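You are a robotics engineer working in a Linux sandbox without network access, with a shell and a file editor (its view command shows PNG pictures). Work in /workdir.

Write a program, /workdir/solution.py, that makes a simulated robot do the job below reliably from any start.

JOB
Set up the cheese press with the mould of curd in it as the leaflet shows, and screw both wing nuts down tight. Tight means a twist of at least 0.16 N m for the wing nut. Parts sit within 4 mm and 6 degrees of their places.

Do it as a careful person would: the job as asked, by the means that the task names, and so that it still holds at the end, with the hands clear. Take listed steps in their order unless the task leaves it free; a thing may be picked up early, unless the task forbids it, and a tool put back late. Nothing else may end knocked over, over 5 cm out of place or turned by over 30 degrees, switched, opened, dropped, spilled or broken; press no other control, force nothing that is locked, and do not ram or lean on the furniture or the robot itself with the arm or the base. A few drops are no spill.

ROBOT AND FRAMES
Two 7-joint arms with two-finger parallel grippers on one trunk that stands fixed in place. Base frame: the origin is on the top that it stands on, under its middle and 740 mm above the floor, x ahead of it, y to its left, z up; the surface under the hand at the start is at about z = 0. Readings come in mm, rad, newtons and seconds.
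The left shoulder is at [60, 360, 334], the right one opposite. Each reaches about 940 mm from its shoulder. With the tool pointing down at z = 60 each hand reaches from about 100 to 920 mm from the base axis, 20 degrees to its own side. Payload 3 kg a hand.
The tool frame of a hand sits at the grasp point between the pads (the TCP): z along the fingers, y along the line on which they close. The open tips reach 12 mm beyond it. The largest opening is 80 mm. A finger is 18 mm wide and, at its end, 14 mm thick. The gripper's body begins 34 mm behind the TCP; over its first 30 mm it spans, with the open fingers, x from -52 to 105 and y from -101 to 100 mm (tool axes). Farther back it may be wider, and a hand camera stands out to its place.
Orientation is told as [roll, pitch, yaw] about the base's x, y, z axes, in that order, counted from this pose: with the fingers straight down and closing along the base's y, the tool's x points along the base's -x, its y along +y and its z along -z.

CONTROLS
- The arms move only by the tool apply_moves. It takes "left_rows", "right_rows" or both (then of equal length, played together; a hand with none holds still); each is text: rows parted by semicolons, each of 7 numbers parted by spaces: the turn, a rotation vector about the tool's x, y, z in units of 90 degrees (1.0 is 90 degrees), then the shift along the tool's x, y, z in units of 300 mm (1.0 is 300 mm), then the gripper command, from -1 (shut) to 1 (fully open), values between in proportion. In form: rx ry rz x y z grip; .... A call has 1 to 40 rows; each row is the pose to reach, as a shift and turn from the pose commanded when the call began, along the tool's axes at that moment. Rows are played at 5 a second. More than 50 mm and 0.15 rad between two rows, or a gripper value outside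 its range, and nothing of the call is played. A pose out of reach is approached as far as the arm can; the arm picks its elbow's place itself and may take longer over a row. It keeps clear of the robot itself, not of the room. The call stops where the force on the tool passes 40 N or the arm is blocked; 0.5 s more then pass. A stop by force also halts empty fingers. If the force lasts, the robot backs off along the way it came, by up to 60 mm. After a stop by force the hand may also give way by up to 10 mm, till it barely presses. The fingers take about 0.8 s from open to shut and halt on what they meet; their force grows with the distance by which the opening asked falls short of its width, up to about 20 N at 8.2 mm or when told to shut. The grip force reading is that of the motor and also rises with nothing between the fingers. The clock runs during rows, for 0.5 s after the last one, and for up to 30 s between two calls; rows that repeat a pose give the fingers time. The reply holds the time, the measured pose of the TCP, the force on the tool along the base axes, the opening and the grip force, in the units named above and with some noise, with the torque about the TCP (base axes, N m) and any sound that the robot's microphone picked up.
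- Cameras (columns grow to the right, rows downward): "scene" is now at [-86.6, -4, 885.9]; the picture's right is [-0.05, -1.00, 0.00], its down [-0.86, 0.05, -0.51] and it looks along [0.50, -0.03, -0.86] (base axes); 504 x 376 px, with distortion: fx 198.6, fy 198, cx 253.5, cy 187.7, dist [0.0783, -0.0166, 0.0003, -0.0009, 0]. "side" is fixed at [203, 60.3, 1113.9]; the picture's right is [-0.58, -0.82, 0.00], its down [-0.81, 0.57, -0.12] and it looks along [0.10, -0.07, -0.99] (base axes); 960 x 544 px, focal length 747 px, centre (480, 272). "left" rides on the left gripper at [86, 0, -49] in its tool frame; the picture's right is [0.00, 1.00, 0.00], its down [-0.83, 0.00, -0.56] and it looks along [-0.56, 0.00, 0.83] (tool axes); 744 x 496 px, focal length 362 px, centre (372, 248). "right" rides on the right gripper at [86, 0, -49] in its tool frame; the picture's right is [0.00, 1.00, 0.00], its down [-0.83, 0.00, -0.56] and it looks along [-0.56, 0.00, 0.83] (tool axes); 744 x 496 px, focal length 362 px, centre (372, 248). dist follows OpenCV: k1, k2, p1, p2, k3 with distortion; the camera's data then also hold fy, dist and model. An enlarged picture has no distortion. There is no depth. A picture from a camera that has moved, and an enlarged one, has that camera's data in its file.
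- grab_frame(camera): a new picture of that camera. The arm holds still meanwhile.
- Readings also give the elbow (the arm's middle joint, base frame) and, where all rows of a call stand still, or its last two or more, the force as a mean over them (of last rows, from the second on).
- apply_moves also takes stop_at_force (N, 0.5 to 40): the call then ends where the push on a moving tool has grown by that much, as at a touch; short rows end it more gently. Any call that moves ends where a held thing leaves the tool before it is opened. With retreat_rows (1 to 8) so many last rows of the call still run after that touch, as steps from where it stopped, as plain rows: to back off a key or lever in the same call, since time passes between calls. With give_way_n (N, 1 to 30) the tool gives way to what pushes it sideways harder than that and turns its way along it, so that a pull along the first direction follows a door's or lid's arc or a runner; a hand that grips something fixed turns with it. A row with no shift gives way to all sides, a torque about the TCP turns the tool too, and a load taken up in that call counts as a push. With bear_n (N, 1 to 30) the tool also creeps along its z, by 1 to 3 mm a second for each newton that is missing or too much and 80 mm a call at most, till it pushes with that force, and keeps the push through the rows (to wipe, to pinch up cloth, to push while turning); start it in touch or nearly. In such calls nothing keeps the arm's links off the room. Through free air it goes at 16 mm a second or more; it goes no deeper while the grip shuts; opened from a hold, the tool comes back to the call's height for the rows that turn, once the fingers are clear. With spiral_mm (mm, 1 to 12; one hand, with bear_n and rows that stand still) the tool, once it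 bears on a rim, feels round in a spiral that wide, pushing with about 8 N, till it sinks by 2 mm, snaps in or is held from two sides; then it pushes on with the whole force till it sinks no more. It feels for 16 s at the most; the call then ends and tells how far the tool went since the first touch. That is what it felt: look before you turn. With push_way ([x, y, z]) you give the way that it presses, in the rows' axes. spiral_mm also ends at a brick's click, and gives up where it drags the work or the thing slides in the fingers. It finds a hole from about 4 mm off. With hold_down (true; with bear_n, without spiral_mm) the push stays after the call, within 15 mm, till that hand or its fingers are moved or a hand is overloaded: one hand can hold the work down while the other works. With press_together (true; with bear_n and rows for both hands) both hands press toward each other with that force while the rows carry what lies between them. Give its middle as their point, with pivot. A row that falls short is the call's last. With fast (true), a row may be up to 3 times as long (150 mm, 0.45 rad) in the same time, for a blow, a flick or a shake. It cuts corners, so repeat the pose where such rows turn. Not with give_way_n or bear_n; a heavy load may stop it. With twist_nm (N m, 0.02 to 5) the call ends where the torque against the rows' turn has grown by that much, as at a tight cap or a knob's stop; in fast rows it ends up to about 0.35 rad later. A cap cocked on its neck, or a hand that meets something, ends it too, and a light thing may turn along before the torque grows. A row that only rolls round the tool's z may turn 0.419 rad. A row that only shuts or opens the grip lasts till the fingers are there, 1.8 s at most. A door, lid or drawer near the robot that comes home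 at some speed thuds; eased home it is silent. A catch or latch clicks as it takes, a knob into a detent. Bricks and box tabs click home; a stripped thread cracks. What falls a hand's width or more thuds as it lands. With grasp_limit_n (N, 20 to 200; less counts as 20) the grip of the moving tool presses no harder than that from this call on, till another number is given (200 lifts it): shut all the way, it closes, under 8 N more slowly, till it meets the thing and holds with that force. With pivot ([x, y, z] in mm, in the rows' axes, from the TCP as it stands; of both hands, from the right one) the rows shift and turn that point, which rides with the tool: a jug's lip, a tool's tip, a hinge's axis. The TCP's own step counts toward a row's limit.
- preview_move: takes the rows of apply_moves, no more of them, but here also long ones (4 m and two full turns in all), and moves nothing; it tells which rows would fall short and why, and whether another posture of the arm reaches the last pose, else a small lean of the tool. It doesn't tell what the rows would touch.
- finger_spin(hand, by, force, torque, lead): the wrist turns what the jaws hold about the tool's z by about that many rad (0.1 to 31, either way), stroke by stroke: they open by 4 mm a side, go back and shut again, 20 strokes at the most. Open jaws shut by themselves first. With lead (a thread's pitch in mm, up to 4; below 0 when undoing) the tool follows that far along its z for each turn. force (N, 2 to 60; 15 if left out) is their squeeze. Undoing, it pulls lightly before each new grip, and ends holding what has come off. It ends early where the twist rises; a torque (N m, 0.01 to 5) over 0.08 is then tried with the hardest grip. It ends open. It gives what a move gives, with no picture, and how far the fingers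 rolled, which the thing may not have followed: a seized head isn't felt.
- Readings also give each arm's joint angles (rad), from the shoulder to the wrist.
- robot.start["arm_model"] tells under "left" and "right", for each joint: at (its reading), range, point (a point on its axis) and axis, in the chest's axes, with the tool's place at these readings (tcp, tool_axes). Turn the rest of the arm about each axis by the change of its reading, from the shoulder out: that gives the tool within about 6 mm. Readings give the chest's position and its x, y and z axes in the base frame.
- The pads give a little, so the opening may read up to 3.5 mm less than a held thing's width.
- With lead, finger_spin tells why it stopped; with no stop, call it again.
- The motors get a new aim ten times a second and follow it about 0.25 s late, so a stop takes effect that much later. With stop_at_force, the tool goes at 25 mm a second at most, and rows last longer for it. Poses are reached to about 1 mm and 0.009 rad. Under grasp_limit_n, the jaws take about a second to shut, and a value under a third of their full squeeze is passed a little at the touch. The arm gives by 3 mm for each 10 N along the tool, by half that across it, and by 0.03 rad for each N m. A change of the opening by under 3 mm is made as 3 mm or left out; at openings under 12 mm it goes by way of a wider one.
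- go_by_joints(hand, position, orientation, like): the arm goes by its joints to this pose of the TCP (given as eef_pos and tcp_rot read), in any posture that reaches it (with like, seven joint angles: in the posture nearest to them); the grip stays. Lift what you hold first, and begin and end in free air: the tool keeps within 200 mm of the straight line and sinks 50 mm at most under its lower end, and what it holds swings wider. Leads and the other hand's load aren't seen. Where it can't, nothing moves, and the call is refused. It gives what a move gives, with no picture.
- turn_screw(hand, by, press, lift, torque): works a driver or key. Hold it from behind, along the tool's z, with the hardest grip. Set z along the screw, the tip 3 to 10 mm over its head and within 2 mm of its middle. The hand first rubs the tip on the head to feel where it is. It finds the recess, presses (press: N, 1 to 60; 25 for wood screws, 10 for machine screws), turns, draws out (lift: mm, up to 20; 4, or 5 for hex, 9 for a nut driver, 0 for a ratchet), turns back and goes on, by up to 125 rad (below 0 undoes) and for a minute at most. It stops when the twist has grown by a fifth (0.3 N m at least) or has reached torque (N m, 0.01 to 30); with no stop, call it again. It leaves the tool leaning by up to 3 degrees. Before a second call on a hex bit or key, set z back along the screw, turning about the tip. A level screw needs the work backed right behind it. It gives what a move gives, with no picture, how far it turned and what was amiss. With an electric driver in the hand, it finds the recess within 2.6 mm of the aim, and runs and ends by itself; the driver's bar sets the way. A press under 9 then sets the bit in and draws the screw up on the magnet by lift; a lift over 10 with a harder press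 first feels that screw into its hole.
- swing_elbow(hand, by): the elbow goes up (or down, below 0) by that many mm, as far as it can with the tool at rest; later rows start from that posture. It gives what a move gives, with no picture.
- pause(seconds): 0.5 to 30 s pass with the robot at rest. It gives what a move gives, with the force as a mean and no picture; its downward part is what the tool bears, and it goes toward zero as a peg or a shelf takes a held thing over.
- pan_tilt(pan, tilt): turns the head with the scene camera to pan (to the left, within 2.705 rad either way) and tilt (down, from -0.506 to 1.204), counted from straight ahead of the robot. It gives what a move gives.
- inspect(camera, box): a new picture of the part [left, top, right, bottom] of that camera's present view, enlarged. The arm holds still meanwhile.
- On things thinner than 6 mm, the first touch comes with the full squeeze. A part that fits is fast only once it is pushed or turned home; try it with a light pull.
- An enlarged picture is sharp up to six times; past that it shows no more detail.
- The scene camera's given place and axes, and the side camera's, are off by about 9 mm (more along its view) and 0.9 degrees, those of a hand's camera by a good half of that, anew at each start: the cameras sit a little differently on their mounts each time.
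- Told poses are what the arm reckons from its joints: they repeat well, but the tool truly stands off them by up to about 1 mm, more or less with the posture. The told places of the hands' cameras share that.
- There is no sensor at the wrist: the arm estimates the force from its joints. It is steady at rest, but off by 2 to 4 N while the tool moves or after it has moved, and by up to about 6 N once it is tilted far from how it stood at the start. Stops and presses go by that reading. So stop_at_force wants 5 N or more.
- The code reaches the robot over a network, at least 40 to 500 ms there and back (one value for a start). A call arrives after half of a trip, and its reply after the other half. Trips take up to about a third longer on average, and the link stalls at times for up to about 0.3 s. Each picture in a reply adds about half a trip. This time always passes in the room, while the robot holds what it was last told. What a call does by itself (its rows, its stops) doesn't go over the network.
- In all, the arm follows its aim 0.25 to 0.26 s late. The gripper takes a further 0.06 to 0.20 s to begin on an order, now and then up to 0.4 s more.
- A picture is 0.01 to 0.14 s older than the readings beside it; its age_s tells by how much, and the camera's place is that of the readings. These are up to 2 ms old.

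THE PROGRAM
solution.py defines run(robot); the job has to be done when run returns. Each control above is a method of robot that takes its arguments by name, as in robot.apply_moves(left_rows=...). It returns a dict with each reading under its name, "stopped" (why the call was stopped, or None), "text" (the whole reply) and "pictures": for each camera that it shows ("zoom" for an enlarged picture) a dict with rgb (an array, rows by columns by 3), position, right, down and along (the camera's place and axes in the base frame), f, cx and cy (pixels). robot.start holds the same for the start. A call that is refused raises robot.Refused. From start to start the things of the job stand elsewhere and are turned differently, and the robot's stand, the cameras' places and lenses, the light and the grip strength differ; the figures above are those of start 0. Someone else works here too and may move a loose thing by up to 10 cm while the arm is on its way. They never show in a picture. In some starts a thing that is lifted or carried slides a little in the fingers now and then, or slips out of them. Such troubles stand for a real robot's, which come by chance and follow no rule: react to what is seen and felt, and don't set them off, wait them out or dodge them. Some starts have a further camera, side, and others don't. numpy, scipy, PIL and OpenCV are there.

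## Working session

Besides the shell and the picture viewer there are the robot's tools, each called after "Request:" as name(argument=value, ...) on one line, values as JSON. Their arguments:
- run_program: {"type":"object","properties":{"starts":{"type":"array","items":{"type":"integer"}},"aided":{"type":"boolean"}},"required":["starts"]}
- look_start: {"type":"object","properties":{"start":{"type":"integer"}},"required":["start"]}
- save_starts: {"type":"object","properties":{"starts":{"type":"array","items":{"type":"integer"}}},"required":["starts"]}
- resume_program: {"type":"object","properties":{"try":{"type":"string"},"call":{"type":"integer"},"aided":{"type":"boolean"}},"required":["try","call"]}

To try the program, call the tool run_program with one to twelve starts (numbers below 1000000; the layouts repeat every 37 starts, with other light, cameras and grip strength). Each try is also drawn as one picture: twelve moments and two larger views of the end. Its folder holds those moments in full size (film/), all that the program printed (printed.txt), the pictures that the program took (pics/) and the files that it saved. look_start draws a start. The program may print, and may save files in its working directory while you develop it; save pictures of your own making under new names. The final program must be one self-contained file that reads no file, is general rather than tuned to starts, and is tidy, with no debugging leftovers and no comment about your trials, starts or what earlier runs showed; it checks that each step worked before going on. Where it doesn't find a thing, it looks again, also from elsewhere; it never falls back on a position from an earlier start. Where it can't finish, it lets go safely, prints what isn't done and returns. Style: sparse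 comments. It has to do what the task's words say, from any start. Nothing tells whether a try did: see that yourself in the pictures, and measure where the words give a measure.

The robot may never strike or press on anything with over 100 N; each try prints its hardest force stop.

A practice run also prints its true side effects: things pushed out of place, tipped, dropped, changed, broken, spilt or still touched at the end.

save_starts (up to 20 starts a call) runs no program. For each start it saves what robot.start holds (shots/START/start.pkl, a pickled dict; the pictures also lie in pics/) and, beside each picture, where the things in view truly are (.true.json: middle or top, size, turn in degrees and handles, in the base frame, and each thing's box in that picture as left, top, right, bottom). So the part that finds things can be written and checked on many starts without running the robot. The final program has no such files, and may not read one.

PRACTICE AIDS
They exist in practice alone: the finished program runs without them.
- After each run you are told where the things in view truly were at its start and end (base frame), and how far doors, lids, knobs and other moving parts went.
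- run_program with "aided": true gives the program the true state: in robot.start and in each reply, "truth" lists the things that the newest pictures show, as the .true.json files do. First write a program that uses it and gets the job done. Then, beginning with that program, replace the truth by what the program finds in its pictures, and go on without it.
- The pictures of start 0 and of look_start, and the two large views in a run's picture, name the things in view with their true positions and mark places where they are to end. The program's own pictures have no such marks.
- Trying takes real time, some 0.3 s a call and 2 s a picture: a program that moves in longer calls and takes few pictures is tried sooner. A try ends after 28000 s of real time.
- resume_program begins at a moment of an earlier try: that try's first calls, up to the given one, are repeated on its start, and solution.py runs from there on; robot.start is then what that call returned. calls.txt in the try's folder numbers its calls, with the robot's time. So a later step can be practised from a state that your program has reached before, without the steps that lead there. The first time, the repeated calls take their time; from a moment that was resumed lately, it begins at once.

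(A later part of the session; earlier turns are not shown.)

```bash
cd /workdir; cat src/c_parts.py src/e_arm.py
```

```text
# ------------------------------------------------------------------- parts

UPRIGHT, ON_SIDE = np.eye(3), turn(EX * PI / 2)


class Grasp:
    """A tool pose on a part, the opening at which the pads meet it, and the opening to come and go with."""

    def __init__(self, T, width, ajar, cost, final):
        self.T, self.width, self.ajar, self.cost, self.final = T, width, ajar, cost, final
        self.inside = ajar < width


def grasps(at, width, ajar, pitches=(0,), backs=(0,), cost=0.0, frame=np.eye(4), final=True):
    """Grasps that close along y with the pads' middle at a point, pitched (degrees) and drawn back (mm).

    A final grasp is one with which the part may be put into the press.
    """
    return [Grasp(frame @ pose(at, turn(EY * np.radians(pitch)) @ DOWN) @ pose((0, 0, -3 - back)), width, ajar,
                  cost + min(max(pitch / 50, -pitch / 35), 1.5) + back / 15, final)
            for pitch in pitches for back in backs]


class Part(Model):
    """A kind of loose part: its shape and colour, how it may lie, and how it may be held."""

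    def __init__(self, name, colour, solids, holds=(), turns=24, flips=False, rests=(UPRIGHT,), raised=0, tilt=0.1,
                 stays_level=False):
        super().__init__(solids)
        self.name, self.colour, self.rests, self.raised, self.tilt = name, colour, rests, raised, tilt
        self.holds, self.stays_level = sorted(holds, key=lambda grasp: grasp.cost), stays_level
        self.round = turns > 2
        self.turns = np.array([spin(EZ, 2 * PI * k / turns) for k in range(turns)])
        self.flip = pose((0, 0, self.height), turn(EX * PI)) if flips else None
        self.alike = np.vstack([self.turns, self.flip @ self.turns]) if flips else self.turns
        half = (self.high - self.low) / 2
        count = 1 if half[0] < 3 * half[1] else 7
        centres = self.middle + np.outer(np.linspace(-1, 1, count), EX) * (half[0] - half[0] / count)
        self.cover = np.column_stack([centres, np.full(count, cdist(self.corners, centres).min(1).max())])
        points = np.random.default_rng(0).uniform(self.low, self.high, (2000, 3))
        self.body = points[self.distance(points) < 0][:90]
        self.level = self.body[:, 2].mean() + raised

    def apart(self, A, B):
        """How far any point of the part has to go from one pose to another that looks the same."""
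        if self.round:
            ends = np.outer((self.middle[2] - self.reach, self.middle[2] + self.reach), EZ)
        else:
            ends = self.corners
        return norm(spread(A @ self.alike, ends) - apply(B, ends)).max(1).min()


ROD_AT, ROD_TOP, ROD_RADIUS, BASE_TOP, MAT_TOP = 95, 245, 5, 30, 12
LEANS = (0, 15, -15, 30, -25, 42)
ALL_ROUND = tuple(range(-176, 181, 8))


def bar(half_width, z0, z1, bore):
    return [box(-113, 113, -half_width, half_width, z0, z1, [(x, 0, bore) for x in (-ROD_AT, ROD_AT)])]


MAT = Part("mat", "mat", [box(-154.5, 154.5, -419.6, 419.6, 1.4, 10.6)], turns=2, tilt=1e-4)
FRAME = Part("frame", "red wood", [box(-120, 120, -75, 75, 1, 28.7), Cylinder(71.5, 28.7, 35.3, 67)]
             + [Cylinder(4.9, 28.7, ROD_TOP - 0.8, at=(x, 0)) for x in (-ROD_AT, ROD_AT)], turns=2, tilt=0.02)
DISH = Part("whey dish", "blue", [Cylinder(65.9, 0.8, 23.2, 62.1), Cylinder(62.2, 0.8, 5.7)],
            [g for y in (-64, 64) for g in grasps((0, y, 18.5), 4, 20, LEANS, (0, 4))], stays_level=True)
DRAIN = Part("drain plate", "white", [Cylinder(60.5, 0.5, 7.7), Cylinder(54.5, 7.7, 21.5, 50.9)],
             grasps((0, 0, 19), 73.6, 58), stays_level=True)
MOULD = Part("mould", "curd or white", [Cylinder(50.1, 0.4, 84.6, 46.7), Cylinder(46.8, 0.4, 63)],
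             grasps((0, 0, 77), 65.8, 48), stays_level=True)
FOLLOWER = Part("follower", "green", [Cylinder(46, 0.6, 9.7), Cylinder(24.4, 9.7, 27.4, 20.8)],
                grasps((0, 0, 21), 48.4, 61, LEANS, (0, 4)))
PUSHER = Part("pusher", "pale wood", [Cylinder(20, 0.9, 54.1)],
              grasps((0, 0, 42), 39.8, 56, LEANS + (-45, -60, 62, 75, 90)), flips=True, rests=(UPRIGHT, ON_SIDE))
WOODEN_BAR = Part("wooden bar", "pale wood", bar(20, 0.3, 17.7, 5.7),
                  [g for x, pitch in ((30, 0), (20, 8), (10, 15), (-5, 24)) for g in grasps((x, 0, 10), 40, 58, (pitch,))],
                  turns=2, flips=True, raised=7, tilt=0.05)
METAL_BAR = Part("metal bar", "steel", bar(14.1, 0.4, 7.6, 5.9),
                 grasps((20, 0, 5), 28, 46, (0, -10)) + grasps((-10, 0, 5), 28, 46, (24, 40), cost=0.5),
                 turns=2, flips=True, raised=7, tilt=0.05)
WASHER = Part("washer", "black", [Cylinder(11.9, 0.5, 6.5, 5.5)], grasps((0, 0, 3.5), 24, 38, LEANS, (3, 7.5)),
              flips=True, raised=6, tilt=0.05)
SPRING = Part("spring", "red", [Coil(8, 1.5, 32, 6)],
              grasps((0, 0, 24), 19, 34, LEANS + (-45, -60, 62, 75, 90), (0, 3)), flips=True, rests=(UPRIGHT, ON_SIDE))
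WING = [(9, 2.7), (13.5, 2.7), (24.8, 11.8), (24.8, 21.6), (18.6, 23.8), (9, 12)]
NUT = Part("wing nut", "brass", [Cylinder(9.5, 0.5, 11.5, 5.3)]
           + [Prism(WING, -2.15, 2.15, frame=spin(EZ, angle) @ spin(EX, PI / 2)) for angle in (0, PI)],
           grasps((0, 0, 17), 49.5, 64, frame=spin(EZ, PI / 2))
           + grasps((0, 0, 17), 49.5, 64, ALL_ROUND, (1, 5), frame=spin(EZ, PI / 2), final=False)
           + [g for side in (PI / 2, -PI / 2) for g in grasps(
               (0, 0, 0), 12, 26, range(-30, 31, 10), (1, 4), 1, pose((0, 0, 6)) @ spin(EX, side), False)],
           turns=2, rests=(UPRIGHT, turn(EX * PI), turn(EX * 2.4), *[turn(EY * a) @ ON_SIDE for a in (0, 0.37, -0.37)]))

# The leaflet's order: each part, its place along the frame, and how far above its foot the next one sits.
STEPS = [(DISH, 0, 6), (DRAIN, 0, 8), (MOULD, 0, 63), (FOLLOWER, 0, 10), (PUSHER, 0, 55), (WOODEN_BAR, 0, 18),
         (WASHER, ROD_AT, 7), (WASHER, -ROD_AT, 7), (SPRING, ROD_AT, 32), (SPRING, -ROD_AT, 32), (METAL_BAR, 0, 8),
         (WASHER, ROD_AT, 7), (WASHER, -ROD_AT, 7), (NUT, ROD_AT, 0), (NUT, -ROD_AT, 0)]


# ---------------------------------------------------------- the robot's body

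# Spheres (x, y, z, radius) that cover each link, in its own frame.
LINK_BALLS = [np.array(balls, float) for balls in (
    [(0, 0, -170, 62), (0, 0, -110, 62), (0, -30, -50, 66), (0, -70, 0, 62), (0, 0, 0, 62)],
    [(0, 0, 70, 62), (0, -50, 35, 66), (0, -110, 0, 66), (0, -170, 0, 64)],
    [(0, 0, -100, 62), (20, 10, -55, 64), (82, 55, 0, 58), (50, 35, -25, 64), (82, 10, 0, 58)],
    [(0, 0, 55, 58), (-40, 35, 30, 64), (-82, 75, 0, 64), (-82, 115, 0, 62)],
    [(0, 0, -225, 62), (0, 30, -185, 58), (0, 65, -135, 42), (0, 85, -90, 38), (0, 92, -45, 42),
     (0, 80, 0, 52), (0, 35, 0, 52)],
    [(0, 0, 10, 52), (45, 10, 5, 52), (88, 35, 0, 50), (88, -15, 0, 50)])]
LINK_RADII = np.concatenate(LINK_BALLS)[:, 3]
SHOULDER_BALLS = len(LINK_BALLS[0]) + len(LINK_BALLS[1])
FOREARM_BALLS = len(LINK_BALLS[4]) + len(LINK_BALLS[5])

HAND_BALLS = np.array(
    [(0, y, -54, 21) for y in np.linspace(-82, 82, 13)]
    + [(0, y, -80, 25) for y in np.linspace(-78, 78, 7)]
    + [(x, y, z, 8) for x in (-44, -32) for y in (-7, 7) for z in (-44, -55, -66)]
    + [(90, 0, -56, 20), (72, 0, -68, 10), (58, 0, -74, 10), (44, 0, -80, 10), (30, 0, -85, 10)]
    + [(0, 0, -95, 36), (0, 0, -127, 52), (0, 0, -160, 52)]
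    + [(x, y, -120, 22) for x in (-13, 13) for y in (-70, -48, 48, 70)], float)
TIP_POINTS = np.array([p for p in itertools.product(
    np.linspace(-9, 9, 5), np.linspace(0, 14, 4), np.linspace(-6, 12, 5))
    if abs(p[0]) == 9 or p[1] in (0, 14) or p[2] == 12])
FINGER_BALLS = np.array([(0, 12, -13, 9), (0, 16, -22, 10), (0, 17, -32, 10)], float)
HAND_MARGIN, TIP_MARGIN, LINK_MARGIN, TRAVEL_MARGIN = 2, 1.2, 10, 22
JOINT_WEIGHTS = np.array([1.2, 1.2, 0.8, 1, 0.5, 0.5, 0.3])


def hand_balls(opening, fine=True):
    tip = np.column_stack([TIP_POINTS, np.full(len(TIP_POINTS), TIP_MARGIN)]) if fine else [(0, 7, 3, 15)]
    finger = np.vstack([tip, FINGER_BALLS]) + (0, opening / 2, 0, 0)
    return np.vstack([HAND_BALLS + (0, 0, 0, HAND_MARGIN), finger, finger * (1, -1, 1, 1)])


def hand_clearance(obstacles, poses, opening):
    balls = hand_balls(opening)
    return clearance(obstacles, spread(poses, balls[:, :3]), balls[:, 3], 8)


def fingers(opening):
    h = opening / 2
    outlines = [[(h - 0.5, -8), (h + 16, -8), (h + 15, 13), (h - 0.5, 13)],
                [(h + 1, -6), (h + 8, -45), (h + 32, -45), (h + 28, -20), (h + 16, -6)]]
    sideways = pose(R=np.column_stack([EY, EZ, EX]))
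    return Model([Prism(outline, -10, 10, frame=spin(EZ, angle) @ sideways)
                  for outline in outlines for angle in (0, PI)])


def camera_pose(picture):
    R = np.column_stack([picture["right"], picture["down"], picture["along"]])
    return pose(picture["position"], Rotation.from_matrix(R).as_matrix())


class Setback(Exception):
    """A step went wrong in a way that another attempt may mend."""


class Arm:
    """One arm with its gripper and camera."""

    def __init__(self, room, side):
        self.room, self.side, self.robot = room, side, room.robot
        self.chain = Chain(side, self.robot.start)
        self.aim, self.jaws, self.held, self.grasp = self.T, 80.0, None, None
        self.camera = Camera(inv(self.T) @ camera_pose(self.robot.start["pictures"][side]))
        self.rng = np.random.default_rng(0)

    def reading(self, name):
        return np.array(self.room.readings[f"{self.side}_{name}"])

    @property
    def T(self):
        return pose(self.reading("eef_pos"), Rotation.from_euler("xyz", self.reading("tcp_rot")).as_matrix() @ DOWN)

    @property
    def q(self):
        return self.chain.from_reading(self.reading("joint angles"))

    @property
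    def opening(self):
        return float(self.reading("opening"))

    @property
    def other(self):
        return next(arm for arm in self.room.arms if arm is not self)

    # Checks

    def link_centres(self, frames):
        return np.concatenate([spread(T, balls[:, :3]) for T, balls in zip(frames, LINK_BALLS)], -2)

    def body(self, q=None):
        frames, hand = self.chain.frames(self.q if q is None else q), hand_balls(80, False)
        return Balls(np.vstack([self.link_centres(frames), apply(frames[7], hand[:, :3])]),
                     np.concatenate([LINK_RADII, hand[:, 3]]))

    def clearance(self, q, obstacles, riders=None):
        """The gap that the links, and any spheres that ride on the tool, keep at each posture."""
        frames = self.chain.frames(q)
        centres, radii = self.link_centres(frames), LINK_RADII + LINK_MARGIN
        hand = HAND_BALLS[::2] if riders is None else riders
        outer = np.concatenate([centres[..., -FOREARM_BALLS:, :], spread(frames[7], hand[:, :3])], -2)
        sizes = np.concatenate([radii[-FOREARM_BALLS:], hand[:, 3] + 5])
        own = (norm(outer[..., None, :] - centres[..., None, :SHOULDER_BALLS, :])
               - sizes[:, None] - LINK_RADII[:SHOULDER_BALLS]).min((-1, -2))
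        if riders is not None:
            centres = np.concatenate([centres, outer[..., FOREARM_BALLS:, :]], -2)
            radii = np.concatenate([radii, hand[:, 3]])
        return np.minimum(own, clearance(obstacles, centres[..., SHOULDER_BALLS:, :], radii[SHOULDER_BALLS:]))

    def riders(self):
        balls = hand_balls(self.opening, False)
        if self.held is None:
            return balls
        cover = self.held.model.cover
        return np.vstack([balls, np.column_stack([apply(self.held.T, cover[:, :3]), cover[:, 3]])])

    def trace(self, q, poses, obstacles):
        """Follows tool poses (..., steps, 4, 4) from postures q: the end postures and the room to spare."""
        room = np.full(len(q), np.inf)
        q = q.copy()
        for k in range(poses.shape[-3]):
            live = np.flatnonzero(room > 0)
            if len(live):
                step = poses[k] if poses.ndim == 3 else poses[live, k]
                new, miss = self.chain.follow(q[live], step)
                smooth = (miss < 1) & (abs(new - q[live]).max(1) < 0.6)
                spare = np.minimum(self.clearance(new, obstacles), (self.chain.slack(new) - 0.1) * 150)
                room[live], q[live] = np.minimum(room[live], np.where(smooth, spare, -1)), new
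        return q, room

    def can_follow(self, poses, obstacles):
        return self.trace(self.q[None], np.array(in_steps(self.aim, poses, 35, 0.15)), obstacles)[1][0] > 0

    def best_leg(self, legs, costs, obstacles):
        """The cheapest of some straight approaches that the arm can follow: cost, index, first posture."""
        best = (np.inf, None, None)
        order = np.argsort(costs)
        for batch in (order[k:k + 16] for k in range(0, len(order), 16)):
            if costs[batch[0]] > best[0] - 0.7:
                break
            q, index = self.chain.postures(legs[batch, -1], 0.09, 0.11)
            if not len(q):
                continue
            q, room = self.trace(q, legs[batch[index], ::-1], obstacles)
            cost = (costs[batch[index]] + 0.25 * norm((q - self.home) * JOINT_WEIGHTS)
                    + 0.1 * norm((q - self.q) * JOINT_WEIGHTS) + np.maximum(25 - room, 0) / 25
                    + 3 * np.maximum(0.15 - abs(q[:, 1]), 0))
            cost[room <= 0] = np.inf
            k = np.argmin(cost)
            if cost[k] < best[0]:
                best = (cost[k], batch[index[k]], q[k])
        return best

    home = np.array([0, -0.3, 0, -2.2, 0, 2.0, 0])

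    def route(self, goal, obstacles):
        """Postures between which the arm can go straight by its joints, from here to the goal."""
        riders, chain = self.riders(), self.chain
        ends = np.array([self.q, goal])
        tools = chain.tool(ends)
        ups = tools[:, 2, :3]
        level = self.held is not None and self.held.model.stays_level

        def gaps(q):
            room = self.clearance(q, obstacles, riders)
            if level:
                room[(chain.tool(q)[:, 2, :3] @ ups.T).max(1) < np.cos(0.4)] = -np.inf
            return room

        end_gaps = gaps(ends)

        def is_free(q):
            needed = end_gaps - 2 + 40 * cdist(q * JOINT_WEIGHTS, ends * JOINT_WEIGHTS)
            return gaps(q) >= np.minimum(needed.min(1), TRAVEL_MARGIN)

        def edge_is_free(a, b):
            return is_free(np.linspace(a, b, int(norm((a - b) * JOINT_WEIGHTS) / 0.03) + 2)).all()

        if edge_is_free(*ends):
            return [goal]
        lifted = [ends]
        for _ in range(4):
            tools = tools + pose((0, 0, 50)) - np.eye(4)
            lifted.append(np.clip(chain.follow(lifted[-1], tools)[0], chain.low + 0.1, chain.high - 0.1))
        nodes = np.vstack(lifted)
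        for scatter in (0.3, 0.6, 1.0):
            mix = self.rng.uniform(size=(120, 1))
            more = lifted[3][0] * mix + lifted[3][1] * (1 - mix) + self.rng.normal(size=(120, 7)) * scatter
            if level:
                for _ in range(3):
                    T = chain.tool(more)
                    T[:, :3, :3] = turn(np.cross(T[:, :3, :3] @ ups[0], EZ)) @ T[:, :3, :3]
                    more = chain.follow(more, T, 2)[0]
            nodes = np.vstack([nodes, more[chain.slack(more) > 0.1]])
            nodes = np.vstack([ends, nodes[2:][is_free(nodes[2:])]])
            lengths = cdist(nodes * JOINT_WEIGHTS, nodes * JOINT_WEIGHTS) + 0.4
            passed = set()
            for _ in range(150):
                before = dijkstra(lengths, indices=1, return_predecessors=True)[1]
                if before[0] < 0:
                    break
                path = [0]
                while path[-1] != 1:
                    path.append(before[path[-1]])
                for a, b in zip(path, path[1:]):
                    if (a, b) not in passed and not edge_is_free(nodes[a], nodes[b]):
                        lengths[a, b] = lengths[b, a] = 0
                        break
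                    passed.add((a, b))
                else:
                    return list(nodes[path[1:]])
        raise Setback(f"no free way for the {self.side} arm")

    # Motions

    def call(self, control, **arguments):
        try:
            reply = getattr(self.robot, control)(**arguments)
        except self.robot.Refused as refusal:
            raise Setback(f"{control} was refused: {refusal}")
        self.room.readings = {**self.room.readings, **reply}
        stop = reply.get("stopped")
        dev_call(self, control, arguments, reply)  #dev
        if stop:
            self.aim = self.T
            if "left the tool" in stop:
                raise Setback("the part slipped out of the fingers")
        return stop

    def play(self, steps, jaws=None, **options):
        """Plays tool poses as rows and tells why they were stopped, if they were."""
        jaws = [self.jaws] * len(steps) if jaws is None else jaws
        for k in range(0, len(steps), 40):
            rows = []
            for T, opening in zip(steps[k:k + 40], jaws[k:k + 40]):
                D = inv(self.aim) @ T
                row = [*rotvec(D[:3, :3]) / (PI / 2), *D[:3, 3] / 300, np.clip(opening / 40 - 1, -1, 1)]
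                rows.append(" ".join(f"{value:.6f}" for value in row))
            dev_predict(self, steps[k:k + 40])  #dev
            stop = self.call("apply_moves", **{f"{self.side}_rows": ";".join(rows)}, **options)
            self.jaws = opening
            if stop:
                return stop
            self.aim = T
            if gap(self.T, T)[0] > 6 and "bear_n" not in options:
                self.aim = self.T
                return "it fell short"
        return None

    def feel(self, *poses, speed=25, force=7):
        """Moves until the tool touches something, and tells whether it did."""
        stop = self.play(in_steps(self.aim, poses, speed / 5, 0.05), stop_at_force=force)
        if stop and "force" not in stop:
            raise Setback(f"the {self.side} arm stopped: {stop}")
        return stop is not None

    def move(self, *poses, speed=70):
        stop = self.play(in_steps(self.aim, poses, speed / 5, 0.1))
        if stop:
            raise Setback(f"the {self.side} arm stopped: {stop}")

    def grip(self, opening):
        if abs(opening - self.jaws) > 0.5:
            self.play([self.aim], [opening])

    def travel(self, goal, obstacles):
        for via in self.route(goal, obstacles):
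            parts = int(norm((via - self.q) * JOINT_WEIGHTS) / 1.0) + 1
            for q in np.linspace(self.q, via, parts + 1)[1:]:
                T = self.chain.tool(q)
                angles = Rotation.from_matrix(T[:3, :3] @ DOWN).as_euler("xyz")
                stop = self.call("go_by_joints", hand=self.side, position=T[:3, 3].tolist(),
                                 orientation=angles.tolist(), like=self.chain.to_reading(q).tolist())
                if stop or norm(self.body().centres - self.body(q).centres).max() > 70:
                    self.aim = self.T
                    raise Setback(f"the {self.side} arm left its way: {stop}")
                self.aim = T

    def look(self, around=None, margin=8):
        """A picture from the hand's camera, enlarged to take in the given points."""
        whole = View(self.robot.start["pictures"][self.side], self.T, self.camera)
        share = 1
        if around is not None:
            around = np.vstack([around + margin * way for way in np.vstack([np.eye(3), -np.eye(3)])])
            uv = np.clip(whole.project(around)[0], 0, whole.size)
            share = max((np.ptp(uv, axis=0) / whole.size).max(), 1 / 5)
        if share > 0.8:
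            picture = self.robot.grab_frame(camera=self.side)["pictures"][self.side]
        else:
            size = whole.size * share
            corner = np.clip((uv.min(0) + uv.max(0) - size) / 2, 0, whole.size - size)
            frame = np.rint([*corner, *corner + size]).astype(int).tolist()
            picture = self.robot.inspect(camera=self.side, box=frame)["pictures"]["zoom"]
        tool = camera_pose(picture) @ inv(self.camera.told)
        held = [self.held.carried(tool)] if self.held else []
        return View(picture, tool, self.camera, [Thing(fingers(self.opening), tool)] + held)


def in_steps(start, poses, shift, angle):
    steps = []
    for end in poses:
        far, wide = gap(start, end)
        count = int(max(far / shift, wide / angle)) + 1
        steps += [between(start, end, k / count) for k in range(1, count + 1)]
        start = end
    return steps
```

```bash
cd /workdir; cat src/f_room.py src/g_plan.py
```

```text
# ---------------------------------------------------------------- the room

def block(*bounds, at=np.eye(4)):
    return Thing(Model([box(*bounds)]), at)


def robot_stand(arms):
    """The arms' feet and the camera mast between them."""
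    stand = [Thing(Model([Cylinder(75, 0, 170), Cylinder(70, 0, 800, at=(-20, 0))]))]
    foot = Model([Cylinder(72, 0, 140), box(-155, 20, -95, 95, 0, 20), box(-135, 0, -75, 75, 0, 120)])
    return stand + [Thing(foot, pose(arm.chain.shoulder * (1, 1, 0))) for arm in arms]


def leaflet(views, mat):
    """The leaflet's board, which leans back behind the mat."""
    slope = mat.T @ pose((MAT.high[0] + 3, 0, 0), turn(EY * 0.42))
    along = np.arange(-900, 900, 5.0)
    points = np.stack(np.meshgrid([15], along, np.arange(20, 90, 10), indexing="ij"), -1)[0]
    white = share("white or steel", apply(slope, points), views).mean(1)
    middle = along[np.argmax(ndimage.uniform_filter1d(white, 88))]
    return block(0, 120, middle - 245, middle + 245, -20, 345, at=slope)


def rests_under(parts):
    """The blocks under the bars and the rail under the washers."""
    raised = [thing for thing in parts if thing.model.raised and thing.low[2] > MAT_TOP + 5]
    found = [block(x - 8, x + 8, -25, 25, MAT_TOP, MAT_TOP + 10, at=pose(thing.middle * (1, 1, 0), level(thing.T)))
             for thing in raised if thing.model is not WASHER for x in (-50, 50)]
    for a, b in itertools.combinations([thing.middle * (1, 1, 0) for thing in raised if thing.model is WASHER], 2):
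        if norm(b - a) < 60:
            found.append(block(-7.5, 7.5, -22, norm(b - a) + 22, MAT_TOP, MAT_TOP + 8, at=pose(a, axes(EZ, b - a))))
    return found


def level(T):
    return turn(EZ * np.arctan2(T[1, 0], T[0, 0]))


# Where the left camera stands and looks (x, y) during a survey, and its roll; mirrored on the right.
SURVEY = [((250, 60, 450), (330, 60), -0.5), ((400, 170, 440), (340, 230), -1.2), ((320, 310, 450), (330, 310), 0),
          ((400, 470, 440), (330, 400), 1.2), ((260, 550, 450), (330, 520), 0.4)]
BY_SIZE = (MOULD, DISH, DRAIN, FOLLOWER, WOODEN_BAR, METAL_BAR, PUSHER, WASHER, SPRING, NUT)


class Room:
    """The robot, the furniture, the loose parts, and the press with what is stacked in it."""

    def __init__(self, robot):
        self.robot, self.readings = robot, robot.start
        self.arms = [Arm(self, side) for side in ("left", "right")]
        self.stand = robot_stand(self.arms)
        self.furniture = [block(130, 900, -900, 900, -50, 262), block(650, 900, -900, 900, 0, 900)]
        self.mat = self.frame = None
        self.loose, self.stacked = [], []

    def press(self):
        return [self.frame] + [thing.carried(self.frame.T) for thing in self.stacked] if self.frame else []

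    def things(self, without=None):
        return [thing for thing in self.loose if thing is not without] + self.press()

    def fixtures(self, without=None):
        return self.stand + self.furniture + self.things(without)

    def obstacles(self, arm, without=None, parked=False):
        return self.fixtures(without) + [arm.other.body(self.park_posture(arm.other) if parked else None)]

    def park_posture(self, arm):
        return np.array([0.85 * np.sign(arm.chain.shoulder[1]), -0.55, 0, -2.15, 0, 1.6, 0])

    def park(self, arm):
        if abs(arm.q - self.park_posture(arm)).max() > 0.3:
            self.travel(arm, self.park_posture(arm))

    def travel(self, arm, goal):
        arm.travel(goal, self.obstacles(arm))

    def draw_back(self):
        for arm in self.arms:
            x, y, z = arm.T[:3, 3]
            arm.move(pose((min(x, 470), y, max(z, 390)), arm.T[:3, :3]), speed=120)

    def view_from(self, arm, eye, at, roll):
        camera = pose(eye, axes(np.subtract(at, eye), turn(EZ * roll) @ EX))
        _, _, q = arm.best_leg(np.array([[camera @ inv(arm.camera.mount)]]), np.zeros(1), self.obstacles(arm))
        if q is None:
            return []
        self.travel(arm, q)
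        return [arm.look()]

    def survey(self, shift=(0, 0, 0)):
        views = []
        for arm in self.arms:
            self.park(arm.other)
            arm.grip(80)
            side = np.sign(arm.chain.shoulder[1])
            for eye, (x, y), roll in SURVEY:
                views += self.view_from(arm, np.add(eye, shift) * (1, side, 1), (x, side * y, 0), side * roll)
        return views

    def take_in(self, views):
        """Calibrates the cameras on the mat and the larger parts, and maps the table."""
        cameras = [arm.camera for arm in self.arms]
        marks = [Thing(MAT, pose(mat.middle * (1, 1, 0), level(mat.T @ spin(EZ, PI * (mat.T[0, 0] < 0)))))
                 for mat in find(MAT, views, None, doubt=5)]
        if not marks:
            raise Setback("the mat wasn't found")
        for camera in cameras:
            camera.balance(views, marks[0])
        board = leaflet(views, marks[0])
        for part in (FRAME, DISH, DRAIN, FOLLOWER, WOODEN_BAR):
            marks += find(part, views, marks[0], others=marks[1:], avoid=self.stand + [board], doubt=4)
        for doubt in (8, 2):
            marks = calibrate(cameras, views, marks, doubt)
        self.mat = marks[0]
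        self.find_frame(views)
        self.furniture = [block(-400, 1000, -1200, 1200, -50, 0), board,
                          block(-155, 155, -420, 420, -10, MAT_TOP, at=self.mat.T),
                          block(365, 900, -1200, 1200, 0, 1100, at=self.mat.T)]
        self.list_parts(views, [step[0] for step in STEPS])
        self.furniture += rests_under(self.loose)

    def find_frame(self, views):
        found = find(FRAME, views, self.mat, avoid=self.stand)
        if not found:
            raise Setback("the frame wasn't found")
        self.set_frame(found[0].T)

    def set_frame(self, T):
        if self.frame and T[:3, 0] @ self.frame.T[:3, 0] < 0:
            T = T @ spin(EZ, PI)
        self.frame = Thing(FRAME, T)

    def find(self, part, views, count=1, bounds=TABLE_TOP, without=None):
        return find(part, views, self.mat, count, bounds, self.things(without), self.stand + self.furniture[1:2])

    def list_parts(self, views, wanted):
        self.loose = []
        for part in BY_SIZE:
            if part in wanted:
                self.loose += self.find(part, views, wanted.count(part))


# ---------------------------------------------------------------- planning

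class Seat:
    """Where a part goes, in the frame's axes, and what guides it there."""

    def __init__(self, index, stacked):
        self.part, self.x, _ = STEPS[index]
        below = [k for k in range(index) if STEPS[k][1] in (0, self.x) or not self.x]
        self.z = BASE_TOP + sum({(STEPS[k][0], k > 10): STEPS[k][2] for k in below}.values())
        self.rods = [self.x] if self.x else [] if self.part.round else [-ROD_AT, ROD_AT]
        if self.rods:
            self.guide = Thing(Model([Cylinder(4.9, ROD_TOP - 30, ROD_TOP - 0.8, at=(x, 0)) for x in self.rods]))
            self.entry = ROD_TOP - self.z
        else:
            self.guide = stacked[-1] if stacked else Thing(Model(FRAME.solids[1:2]))
            self.entry = self.guide.high[2] + 0.6 - self.z
        self.T = pose((self.x, 0, self.z) if self.rods else (*self.guide.middle[:2], self.z))


class Way:
    """A grasp with a straight approach to it, and the posture in which that begins."""

    def __init__(self, cost=np.inf, arm=None, grasp=None, leg=None, q=None):
        self.cost, self.arm, self.grasp, self.leg, self.q = cost, arm, grasp, leg, q

    @property
    def bottom(self):
        return self.leg[np.argmin(self.leg[:, 2, 3].round(3))]


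def pick_leg(G, rise=0):
    """Poses from above a grasp down to it; the last stretch keeps to the plane between the pads."""
    near = moved(G, 35 * unit(EZ - G[:3, 1] * G[2, 1]))
    hover = moved(near, EZ * rise if rise else 55 * unit(EZ - G[:3, 2]))
    return [between(hover, near, t) for t in np.linspace(0, 1, 7 if rise else 3)] + [between(near, G, 0.5), G]


def place_leg(G, up, height):
    """Two poses to look from, then poses straight down to the seat."""
    top = moved(G, up * height)
    back = 40 * (up * (up @ G[:3, 2]) - G[:3, 2])
    return ([moved(top, back + G[:3, 1] * side) for side in (45, -45)]
            + [between(top, G, t) for t in np.linspace(0, 1, int(height / 35) + 2)])


def squared_up(thing):
    """The part's pose; a round one is turned about its axis until its y lies level."""
    z = thing.T[:3, 2]
    if not thing.model.round or abs(z[2]) > 0.999:
        return thing.T
    return pose(thing.T[:3, 3], axes(z, np.cross(z, EZ)))


class Planner:
    def __init__(self, room):
        self.room = room

    def choose(self, arm, grasp, legs, costs, near, without):
        """The best of some legs on which the hand keeps clear of the near things and the arm of all."""
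        if not len(legs):
            return Way()
        legs, costs = np.array(legs), np.array(costs, float)
        spare = hand_clearance(near, legs[:, -1], grasp.ajar)
        free = spare > 0
        if free.any():
            spare[free] = np.minimum(spare[free], hand_clearance(near, legs[free, :-1], grasp.ajar).min(1))
            free = spare > 0
        if not free.any():
            return Way()
        costs = costs[free] + 0.4 * np.maximum(1 - spare[free] / 6, 0)
        cost, index, q = arm.best_leg(legs[free], costs, self.room.obstacles(arm, without, parked=True))
        return Way() if q is None else Way(cost, arm, grasp, legs[free][index], q)

    def pick(self, arm, grasp, thing):
        room = self.room
        poses = [G for G in squared_up(thing) @ thing.model.alike @ grasp.T if G[2, 2] < -0.3 and abs(G[2, 1]) < 0.45]
        inside = (abs(apply(room.frame.back, thing.middle)[:2]) < FRAME.high[:2]).all()
        rise = max(room.frame.high[2] - thing.low[2], 55) if inside else 0
        return self.choose(arm, grasp, [pick_leg(G, rise) for G in poses],
                           [1 + G[2, 2] + 2 * abs(G[2, 1]) for G in poses], room.fixtures(thing) + [thing], thing)

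    def place(self, arm, grasp, seat, thing=None):
        part, up = seat.part, self.room.frame.T[:3, 2]
        legs, costs = [], []
        for drop in (0, 8, 16, 24, 32) if part is WASHER else (0,):
            for S in DISH.turns if part is NUT else part.turns:
                G = self.room.frame.T @ moved(seat.T, EZ * (drop if part is not NUT else seat.entry)) @ S @ grasp.T
                legs.append(place_leg(G, up, ROD_TOP + 28 - seat.z - drop)[:2]
                            + place_leg(G, up, ROD_TOP + 28 - seat.z)[2:])
                costs.append(drop / 20)
                if part is NUT:
                    legs[-1] += [G @ spin(EZ, angle) for angle in np.linspace(0, PI + 0.2, 9)[1:]]
        return self.choose(arm, grasp, legs, costs, self.room.fixtures(thing), thing)

    def stopovers(self, part, grasp, rest, thing):
        """Tool poses that put the part down on free, flat ground in a given attitude, and their costs."""
        room = self.room
        spots = np.mgrid[300:501:25, -500:501:25, 0:1].reshape(3, -1).T.astype(float)
        rim = ground(room.mat, spots[:, None] + heading(np.arange(8) * PI / 4) * (part.reach + 15))
        spots[:, 2] = rim.max(1) + 3
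        things = room.things(thing) + room.stand + room.furniture[1:2] + room.furniture[3:]
        spare = clearance(things, spots[:, None], part.reach, 110)
        worth = spare - 0.15 * abs(spots[:, 0] - 420) - 0.1 * norm(spots - thing.middle) + 2 * rim.min(1)
        worth[(spare < 15) | (np.ptp(rim, axis=1) > 0)] = -np.inf
        poses, costs = [], []
        for rank in range(3):
            spot = spots[np.argmax(worth)]
            if np.isfinite(worth.max()):
                for lean, yaw in itertools.product((0, 0.17, -0.17, 0.3, -0.3) if part is NUT else (0,), range(12)):
                    R = turn(EZ * yaw * PI / 6) @ rest
                    R = turn(R @ grasp.T[:3, 1] * lean) @ R
                    poses.append(set_down(part, R, spot[None], room.mat)[0] @ grasp.T)
                    costs.append(0.3 * rank + 2 * abs(lean))
            worth[norm(spots - spot) < 150] = -np.inf
        return poses, costs

    def put_down(self, arm, grasp, rests, thing):
        options = [option for rest in rests for option in zip(*self.stopovers(thing.model, grasp, rest, thing))]
        options = [(G, cost) for G, cost in options if G[2, 2] < -0.3 and abs(G[2, 1]) < 0.2]
        return self.choose(arm, grasp, [pick_leg(G) for G, _ in options], [cost + 1 + G[2, 2] for G, cost in options],
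                           self.room.fixtures(thing), thing)

    def transfer(self, things, grasps, destination):
        """The cheapest way to take one of the things with a grasp that also suits its destination."""
        best = (np.inf, None, None)
        for grasp in grasps:
            for thing in things:
                for arm in sorted(self.room.arms, key=lambda arm: norm(arm.chain.shoulder - thing.middle)):
                    if grasp.cost + 1.2 < best[0]:
                        there = self.pick(arm, grasp, thing)
                        if grasp.cost + there.cost + 0.6 < best[0]:
                            cost = grasp.cost + there.cost + destination(arm, grasp, thing).cost
                            best = min(best, (cost, thing, there), key=lambda option: option[0])
        return best[1:]

    def next_move(self, things, seat):
        """Which part to take and how, and how to choose its way down: into the press or to a stopover."""
        part, places = seat.part, {}

        def into_press(arm, grasp, thing):
            if (arm, grasp) not in places:
                places[arm, grasp] = self.place(arm, grasp, seat, thing)
            return places[arm, grasp]

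        thing, way = self.transfer(things, [grasp for grasp in part.holds if grasp.final], into_press)
        if thing:
            return thing, way, None
        for rests in [[UPRIGHT]] + [[ON_SIDE, ON_SIDE.T @ turn(EZ * PI), ON_SIDE.T]] * (len(part.rests) > 1):
            thing, way = self.transfer(things, part.holds, lambda arm, g, thing: self.put_down(arm, g, rests, thing))
            if thing:
                return thing, way, rests
        raise Setback(f"no arm can take the {part.name} where it lies")
```

```bash
cd /workdir; cat src/h_job.py devtail.py dev.py
```

```text
# ----------------------------------------------------------------- the job

class Moved(Setback):
    """A thing lies elsewhere than was planned for."""


def swing(a, b):
    """The least rotation that takes one direction to another."""
    axis = np.cross(a, b)
    return turn(unit(axis) * np.arctan2(norm(axis), a @ b))


def nearest_alike(part, T, near, spins=False):
    """Of the poses at which the part looks as it does at T, the one nearest to another pose."""
    if not (part.round or spins):
        return min(T @ part.alike, key=lambda option: gap(option, near)[1])
    if part.flip is not None and T[:3, 2] @ near[:3, 2] < 0:
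        T = T @ part.flip
    return pose(T[:3, 3], swing(near[:3, 2], T[:3, 2]) @ near[:3, :3])


def refit(thing, views, others, shift=2.5, tilt=0.06):
    """Fits a part afresh; one that lies all but flat is taken to lie flat."""
    part = thing.model
    turns = [spin(EZ, k * PI / 2) for k in range(4 if part is SPRING else 1)]
    found = max((fit(part, thing.T @ S, views, shift, tilt, others) for S in turns), key=lambda f: f.support)
    up = np.round(found.T[2, :3] * (1, 1, 1))
    if part.round and not up[2]:
        up = unit(found.T[2, :3] * (1, 1, 0))
    if up.any() and unit(up) @ found.T[2, :3] > np.cos(0.015 + 0.8 / part.reach):
        T = nudge(part, found.T, np.r_[0, 0, 0, rotvec(swing(found.T[:3, :3] @ unit(up), EZ))])
        flat = fit(part, T, views, 0.8, (1e-4, 1e-4, 0.02), others)
        if flat.support > 0.9 * found.support:
            return flat
    return found


class Job:
    def __init__(self, robot):
        self.room = Room(robot)
        self.planner = Planner(self.room)

    # Taking a part

    def locate(self, arm, thing, views):
        """Looks at a loose part from where the hand is, and tells where it now lies."""
        room, part = self.room, thing.model
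        others = room.things(thing)
        view = arm.look(thing.corners(), 10)
        seen = refit(thing, [view], others)
        dev_snap("locate", view, seen, trust(seen, [view]))  #dev
        if trust(seen, [view]) < 0.33 or norm(seen.middle - thing.middle) > 4:
            views[:] = [arm.look()]
            bounds = thing.middle[:2] + np.array([[-150], [150]])
            options = [seen] + [refit(found, views, others) for found in room.find(part, views, 1, bounds, thing)]
            seen = max(options, key=lambda option: trust(option, views))
            dev_snap("search", views[0], seen, trust(seen, views))  #dev
            if trust(seen, views) < 0.2:
                room.loose.remove(thing)
                raise Moved(f"the {part.name} is no longer where it was")
        if norm(seen.middle - thing.middle) > 4 + 4 * (not views):
            views.clear()
        views.append(view)
        if len(views) > 1:
            seen = refit(seen, views, others, 1.5, 0.04)
        room.loose[room.loose.index(thing)] = seen
        if part.apart(seen.T, thing.T) > 10 + part.reach / 10:
            raise Moved(f"the {part.name} has moved")
        return seen

    def pick(self, thing, way):
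        room, arm, grasp, part = self.room, way.arm, way.grasp, thing.model
        room.park(arm.other)
        arm.grip(grasp.ajar)
        room.travel(arm, way.q)
        views, G = [], way.leg[-1]
        for stage in ("hover", "near"):
            thing = self.locate(arm, thing, views)
            G = nearest_alike(part, thing.T, G @ inv(grasp.T)) @ grasp.T
            if stage == "hover":
                arm.move(pick_leg(G)[-3])
        log("pick", part.name, arm.side, thing.middle, "tilt", np.degrees(np.arccos(min(thing.T[2, 2], 1))))  #dev
        if arm.feel(*pick_leg(G)[-2:]):
            arm.move(pick_leg(G)[-3], speed=40)
            raise Setback(f"the fingers met something on their way to the {part.name}")
        slip = inv(arm.T) @ G
        arm.grip(80 if grasp.inside else 0)
        arm.move(arm.aim)
        log("opening", arm.opening, grasp.width)  #dev
        if abs(arm.opening - grasp.width) > 3:
            arm.grip(grasp.ajar)
            arm.move(pick_leg(G)[-3], speed=40)
            raise Setback(f"the fingers missed the {part.name}")
        centred = pose(slip[:3, 3] * (1, 0, 1), turn(rotvec(slip[:3, :3]) * EY))
        arm.held, arm.grasp = Thing(part, centred @ inv(G) @ thing.T), grasp
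        room.loose.remove(thing)
        arm.move(moved(G, EZ * 25), speed=40)
        arm.move(moved(way.leg[0], G[:3, 3] - way.leg[-1][:3, 3]))
        self.check_hold(arm)

    def check_hold(self, arm, view=None):
        """Measures how the part sits in the fingers."""
        part, T = arm.held.model, arm.held.T
        view = (view or arm.look(apply(arm.T, arm.held.corners()), 6)).from_hand()
        firm, loose = fit(part, T, [view], (0.6, 1, 0.3), 0.01), fit(part, T, [view], 3, 0.08)
        arm.held = loose if loose.support > 1.1 * firm.support + 0.02 else firm
        dev_snap("hold", view, arm.held, firm.support, loose.support, offset(part, T, firm.T), offset(part, T, loose.T))  #dev
        if trust(arm.held, [view]) < 0.15 or abs(arm.opening - arm.grasp.width) > 3.5:
            raise Setback(f"the {part.name} isn't held as it should be")

    def let_go(self, arm):
        thing = arm.held.carried(arm.T)
        arm.held = None
        arm.grip(arm.grasp.ajar)
        arm.move(arm.aim)
        return thing

    def put_down(self, arm, rests):
        room, part = self.room, arm.held.model
        way = self.planner.put_down(arm, arm.grasp, rests, arm.held.carried(arm.T))
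        if way.q is None:
            raise Setback(f"there is no room to put the {part.name} down")
        room.travel(arm, way.q)
        self.check_hold(arm)
        T = nearest_alike(part, way.leg[-1] @ inv(arm.grasp.T), arm.T @ arm.held.T)
        leg = pick_leg(moved(way.leg[-1], EZ * (Thing(part, T).low[2] - arm.held.carried(way.leg[-1]).low[2])))
        arm.move(leg[-3])
        arm.feel(moved(leg[-1], EZ * 4)) or arm.feel(leg[-1], speed=8)
        thing = self.let_go(arm)
        arm.move(leg[-3], leg[0], speed=50)
        R = thing.T[:3, :3]
        R = swing(R[:, 2], EZ) @ R if R[2, 2] > 0.9 else R
        room.loose.append(Thing(part, set_down(part, R, thing.middle[None], room.mat)[0]))

    # Putting it into the press

    def track_press(self, view):
        room, before = self.room, self.room.frame
        press = Model([Thing(FRAME)] + room.stacked)
        found = fit(press, before.T, [view], (3, 3, 0.05), (1e-4, 1e-4, 0.015), room.loose, finest=0.3)
        dev_snap("press", view, found, offset(press, before.T, found.T))  #dev
        if found.support < 0.3:
            raise Moved("the press isn't where it was")
        room.set_frame(found.T)

    def sight_seat(self, seat, views):
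        """Where the seat is, by pictures of its guide."""
        room = self.room
        guide = seat.guide.carried(room.frame.T)
        others = room.press()[1:] if seat.rods else room.press()[:-1]
        found = fit(guide.model, guide.T, views, (1.5, 1.5, 0.7), (1e-4, 1e-4, 0.002), others, finest=0.12, points=2)
        dev_snap("guide", views[-1], found, offset(guide.model, guide.T, found.T), others=others)  #dev
        return found.T @ seat.guide.back @ seat.T

    def install(self, arm, seat):
        room, part = self.room, seat.part
        way = self.planner.place(arm, arm.grasp, seat)
        if way.q is None:
            raise Setback(f"the {part.name} can't be put in as it is held")
        room.travel(arm, way.q)
        self.track_press(arm.look())
        views = []
        for T in way.leg[:2]:
            arm.move(T)
            views.append(arm.look(apply(room.frame.T, seat.guide.corners()), 6))
        self.check_hold(arm)
        target, up = self.sight_seat(seat, views), room.frame.T[:3, 2]

        def tool_at(height):
            T = nearest_alike(part, moved(target, up * height), way.leg[2] @ arm.held.T, part is NUT)
            return T @ arm.held.back

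        arm.move(tool_at(ROD_TOP + 28 - seat.z), tool_at(seat.entry + 14), speed=60)
        views.append(arm.look(np.vstack([apply(room.frame.T, seat.guide.corners()), apply(arm.T, arm.held.corners())]), 5))
        self.check_hold(arm, views[-1])
        target = self.sight_seat(seat, views)
        arm.move(tool_at(seat.entry + 10), tool_at(seat.entry + 4), speed=30)
        drop = (room.frame.back @ way.bottom @ inv(arm.grasp.T))[2, 3] - seat.z
        for goal, speed in ((seat.entry - 4, 6), (drop + 4, 25), (drop - 3 * (drop < 1), 6)):
            if goal < up @ ((arm.aim @ arm.held.T)[:3, 3] - target[:3, 3]) + part.height and arm.feel(tool_at(goal), speed=speed):
                break
        log("height", part.name, up @ (apply(arm.T @ arm.held.T, part.middle) - apply(target, part.middle)), "entry", seat.entry, "drop", drop)  #dev
        if part is NUT:
            raise Failed("nut")
        self.let_go(arm)
        arm.move(moved(arm.aim, up * (way.leg[2] - arm.aim)[:3, 3].dot(up)), speed=60)
        views = [arm.look(apply(target, part.corners), 12)]
        arm.move(way.leg[0])
        views.append(arm.look(apply(target, part.corners), 12))
        seen = refit(Thing(part, target), views, room.press(), 2, 0.03)
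        dev_snap("seated", views[-1], seen, trust(seen, views), offset(part, target, seen.T), others=room.press())  #dev
        T = room.frame.back @ seen.T
        room.stacked.append(Thing(part, pose((*T[:2, 3], seat.z), level(T))))

    def do_step(self, index):
        room = self.room
        for _ in range(8):
            seat = Seat(index, room.stacked)
            try:
                things = [thing for thing in room.loose if thing.model is seat.part]
                thing, way, rests = self.planner.next_move(things, seat)
                self.pick(thing, way)
                if rests is None:
                    return self.install(way.arm, seat)
                self.put_down(way.arm, rests)
            except Moved as trouble:
                log("SETBACK", trouble)  #dev
                if any(arm.held for arm in room.arms):
                    raise

    def run(self):
        room = self.room
        if not room.frame:
            room.draw_back()
            room.take_in(room.survey())
        for index in range(len(room.stacked), len(STEPS)):
            dev_state(self)  #dev
            self.do_step(index)


def run(robot):
    dev_job(robot).run()  #dev


# ---- dev only
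import pickle,base64,time as _time
np.set_printoptions(suppress=True,precision=2,linewidth=220)
DEV={'n':0,'t':0,'snap':0,'text':0}
RESUME=None
def _f(a): return f'{a:.2f}' if isinstance(a,(float,np.floating)) else (str(np.r_[a[:3],np.degrees(a[3:])]) if isinstance(a,np.ndarray) and a.shape==(6,) else str(a))
def log(*a): print(f"[{DEV['t']:.0f}]",*map(_f,a),flush=True)
def dev_predict(arm,steps):
    q=DEV['q0']=arm.q
    for T in steps: q=arm.chain.follow(q,T)[0]
    DEV['q']=q
def dev_call(arm,control,args,reply):
    DEV['t']=reply['time']
    if control=='apply_moves' and not reply.get('stopped') and abs(arm.q-DEV['q']).max()>.05: log('  drift',arm.side,DEV['q0'],'->',DEV['q'],'got',arm.q)
    if control=='go_by_joints' and abs(arm.q-arm.chain.from_reading(args['like'])).max()>.05: log('  posture',arm.side,arm.chain.from_reading(args['like']),'got',arm.q)
    if reply.get('stopped'):
        log('  stop',control,reply['stopped'].split('): ')[-1][:50],np.array(reply[arm.side+'_wrist_force']),*([] if 'force' in reply['stopped'] else [arm.q]))
    for l in reply['text'].split('\n'):
        if any(w in l.lower() for w in('sound','heard','thud','crack','click')): log('  SOUND',l[:120])
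def dev_snap(name,view,thing,*a,others=()):
    DEV['snap']+=1; im=view.rgb.copy(); uv=edge_points(thing.model,thing.T,view,others,(0.35*thing.model.reach**.62+.3)/1.5)[0]
    for p in uv: cv2.circle(im,tuple((p*16).astype(int)),20,(255,0,255),-1,cv2.LINE_AA,4)
    cv2.putText(im,f"{DEV['snap']} {name}",(5,24),0,.8,(255,255,0),2); cv2.imwrite(f"s{DEV['snap']:03d}.jpg",im[...,::-1])
    log(f"  s{DEV['snap']}",name,f'{thing.support:.2f}/{thing.count}',*a)
PARTS={p.name:p for p in BY_SIZE}
def dev_state(job):
    r=job.room; pk=lambda L:[(t.model.name,t.T) for t in L]
    st=dict(start={k:v for k,v in r.robot.start.items() if k not in('pictures','truth')},pics={a.side:{**r.robot.start['pictures'][a.side],'rgb':None} for a in r.arms},
        arms=[(a.camera.told,a.camera.mount,a.camera.tint,a.aim,a.jaws) for a in r.arms],mat=r.mat.T,frame=r.frame.T,loose=pk(r.loose),stacked=pk(r.stacked),
        furniture=[(np.c_[t.model.low,t.model.high].ravel(),t.T) for t in r.furniture],time=DEV['t'])
    pickle.dump(st,open(f'state{len(r.stacked)}.pkl','wb')); log('=== STEP',len(r.stacked),STEPS[min(len(r.stacked),14)][0].name)
def dev_job(robot):
    if RESUME is None: return Job(robot)
    st=pickle.loads(base64.b64decode(RESUME))
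    class R:
        start={**st['start'],**robot.start,'pictures':{k:{**v,'rgb':np.zeros((496,744,3),np.uint8)} for k,v in st['pics'].items()}}
        def __getattr__(s,k): return getattr(robot,k)
    job=Job(R()); r=job.room
    for a,v in zip(r.arms,st['arms']): a.camera.told,a.camera.mount,a.camera.tint,a.aim,a.jaws=v
    r.mat,r.frame=Thing(MAT,st['mat']),Thing(FRAME,st['frame']); r.loose,r.stacked=([Thing(PARTS[n],T) for n,T in st[k]] for k in('loose','stacked'))
    r.furniture=[block(*b,at=T) for b,T in st['furniture']]; DEV['t']=st['time']; return job
import glob as _g
for _f in sorted(_g.glob('/workdir/src/[a-z]_*.py')): exec(compile(open(_f).read(),_f,'exec'))
exec(open('/workdir/devvis.py').read()); exec(open('/workdir/fake.py').read())
import time

def dev_call(*a): pass
def log(*a): pass
def dev_predict(*a): pass
```

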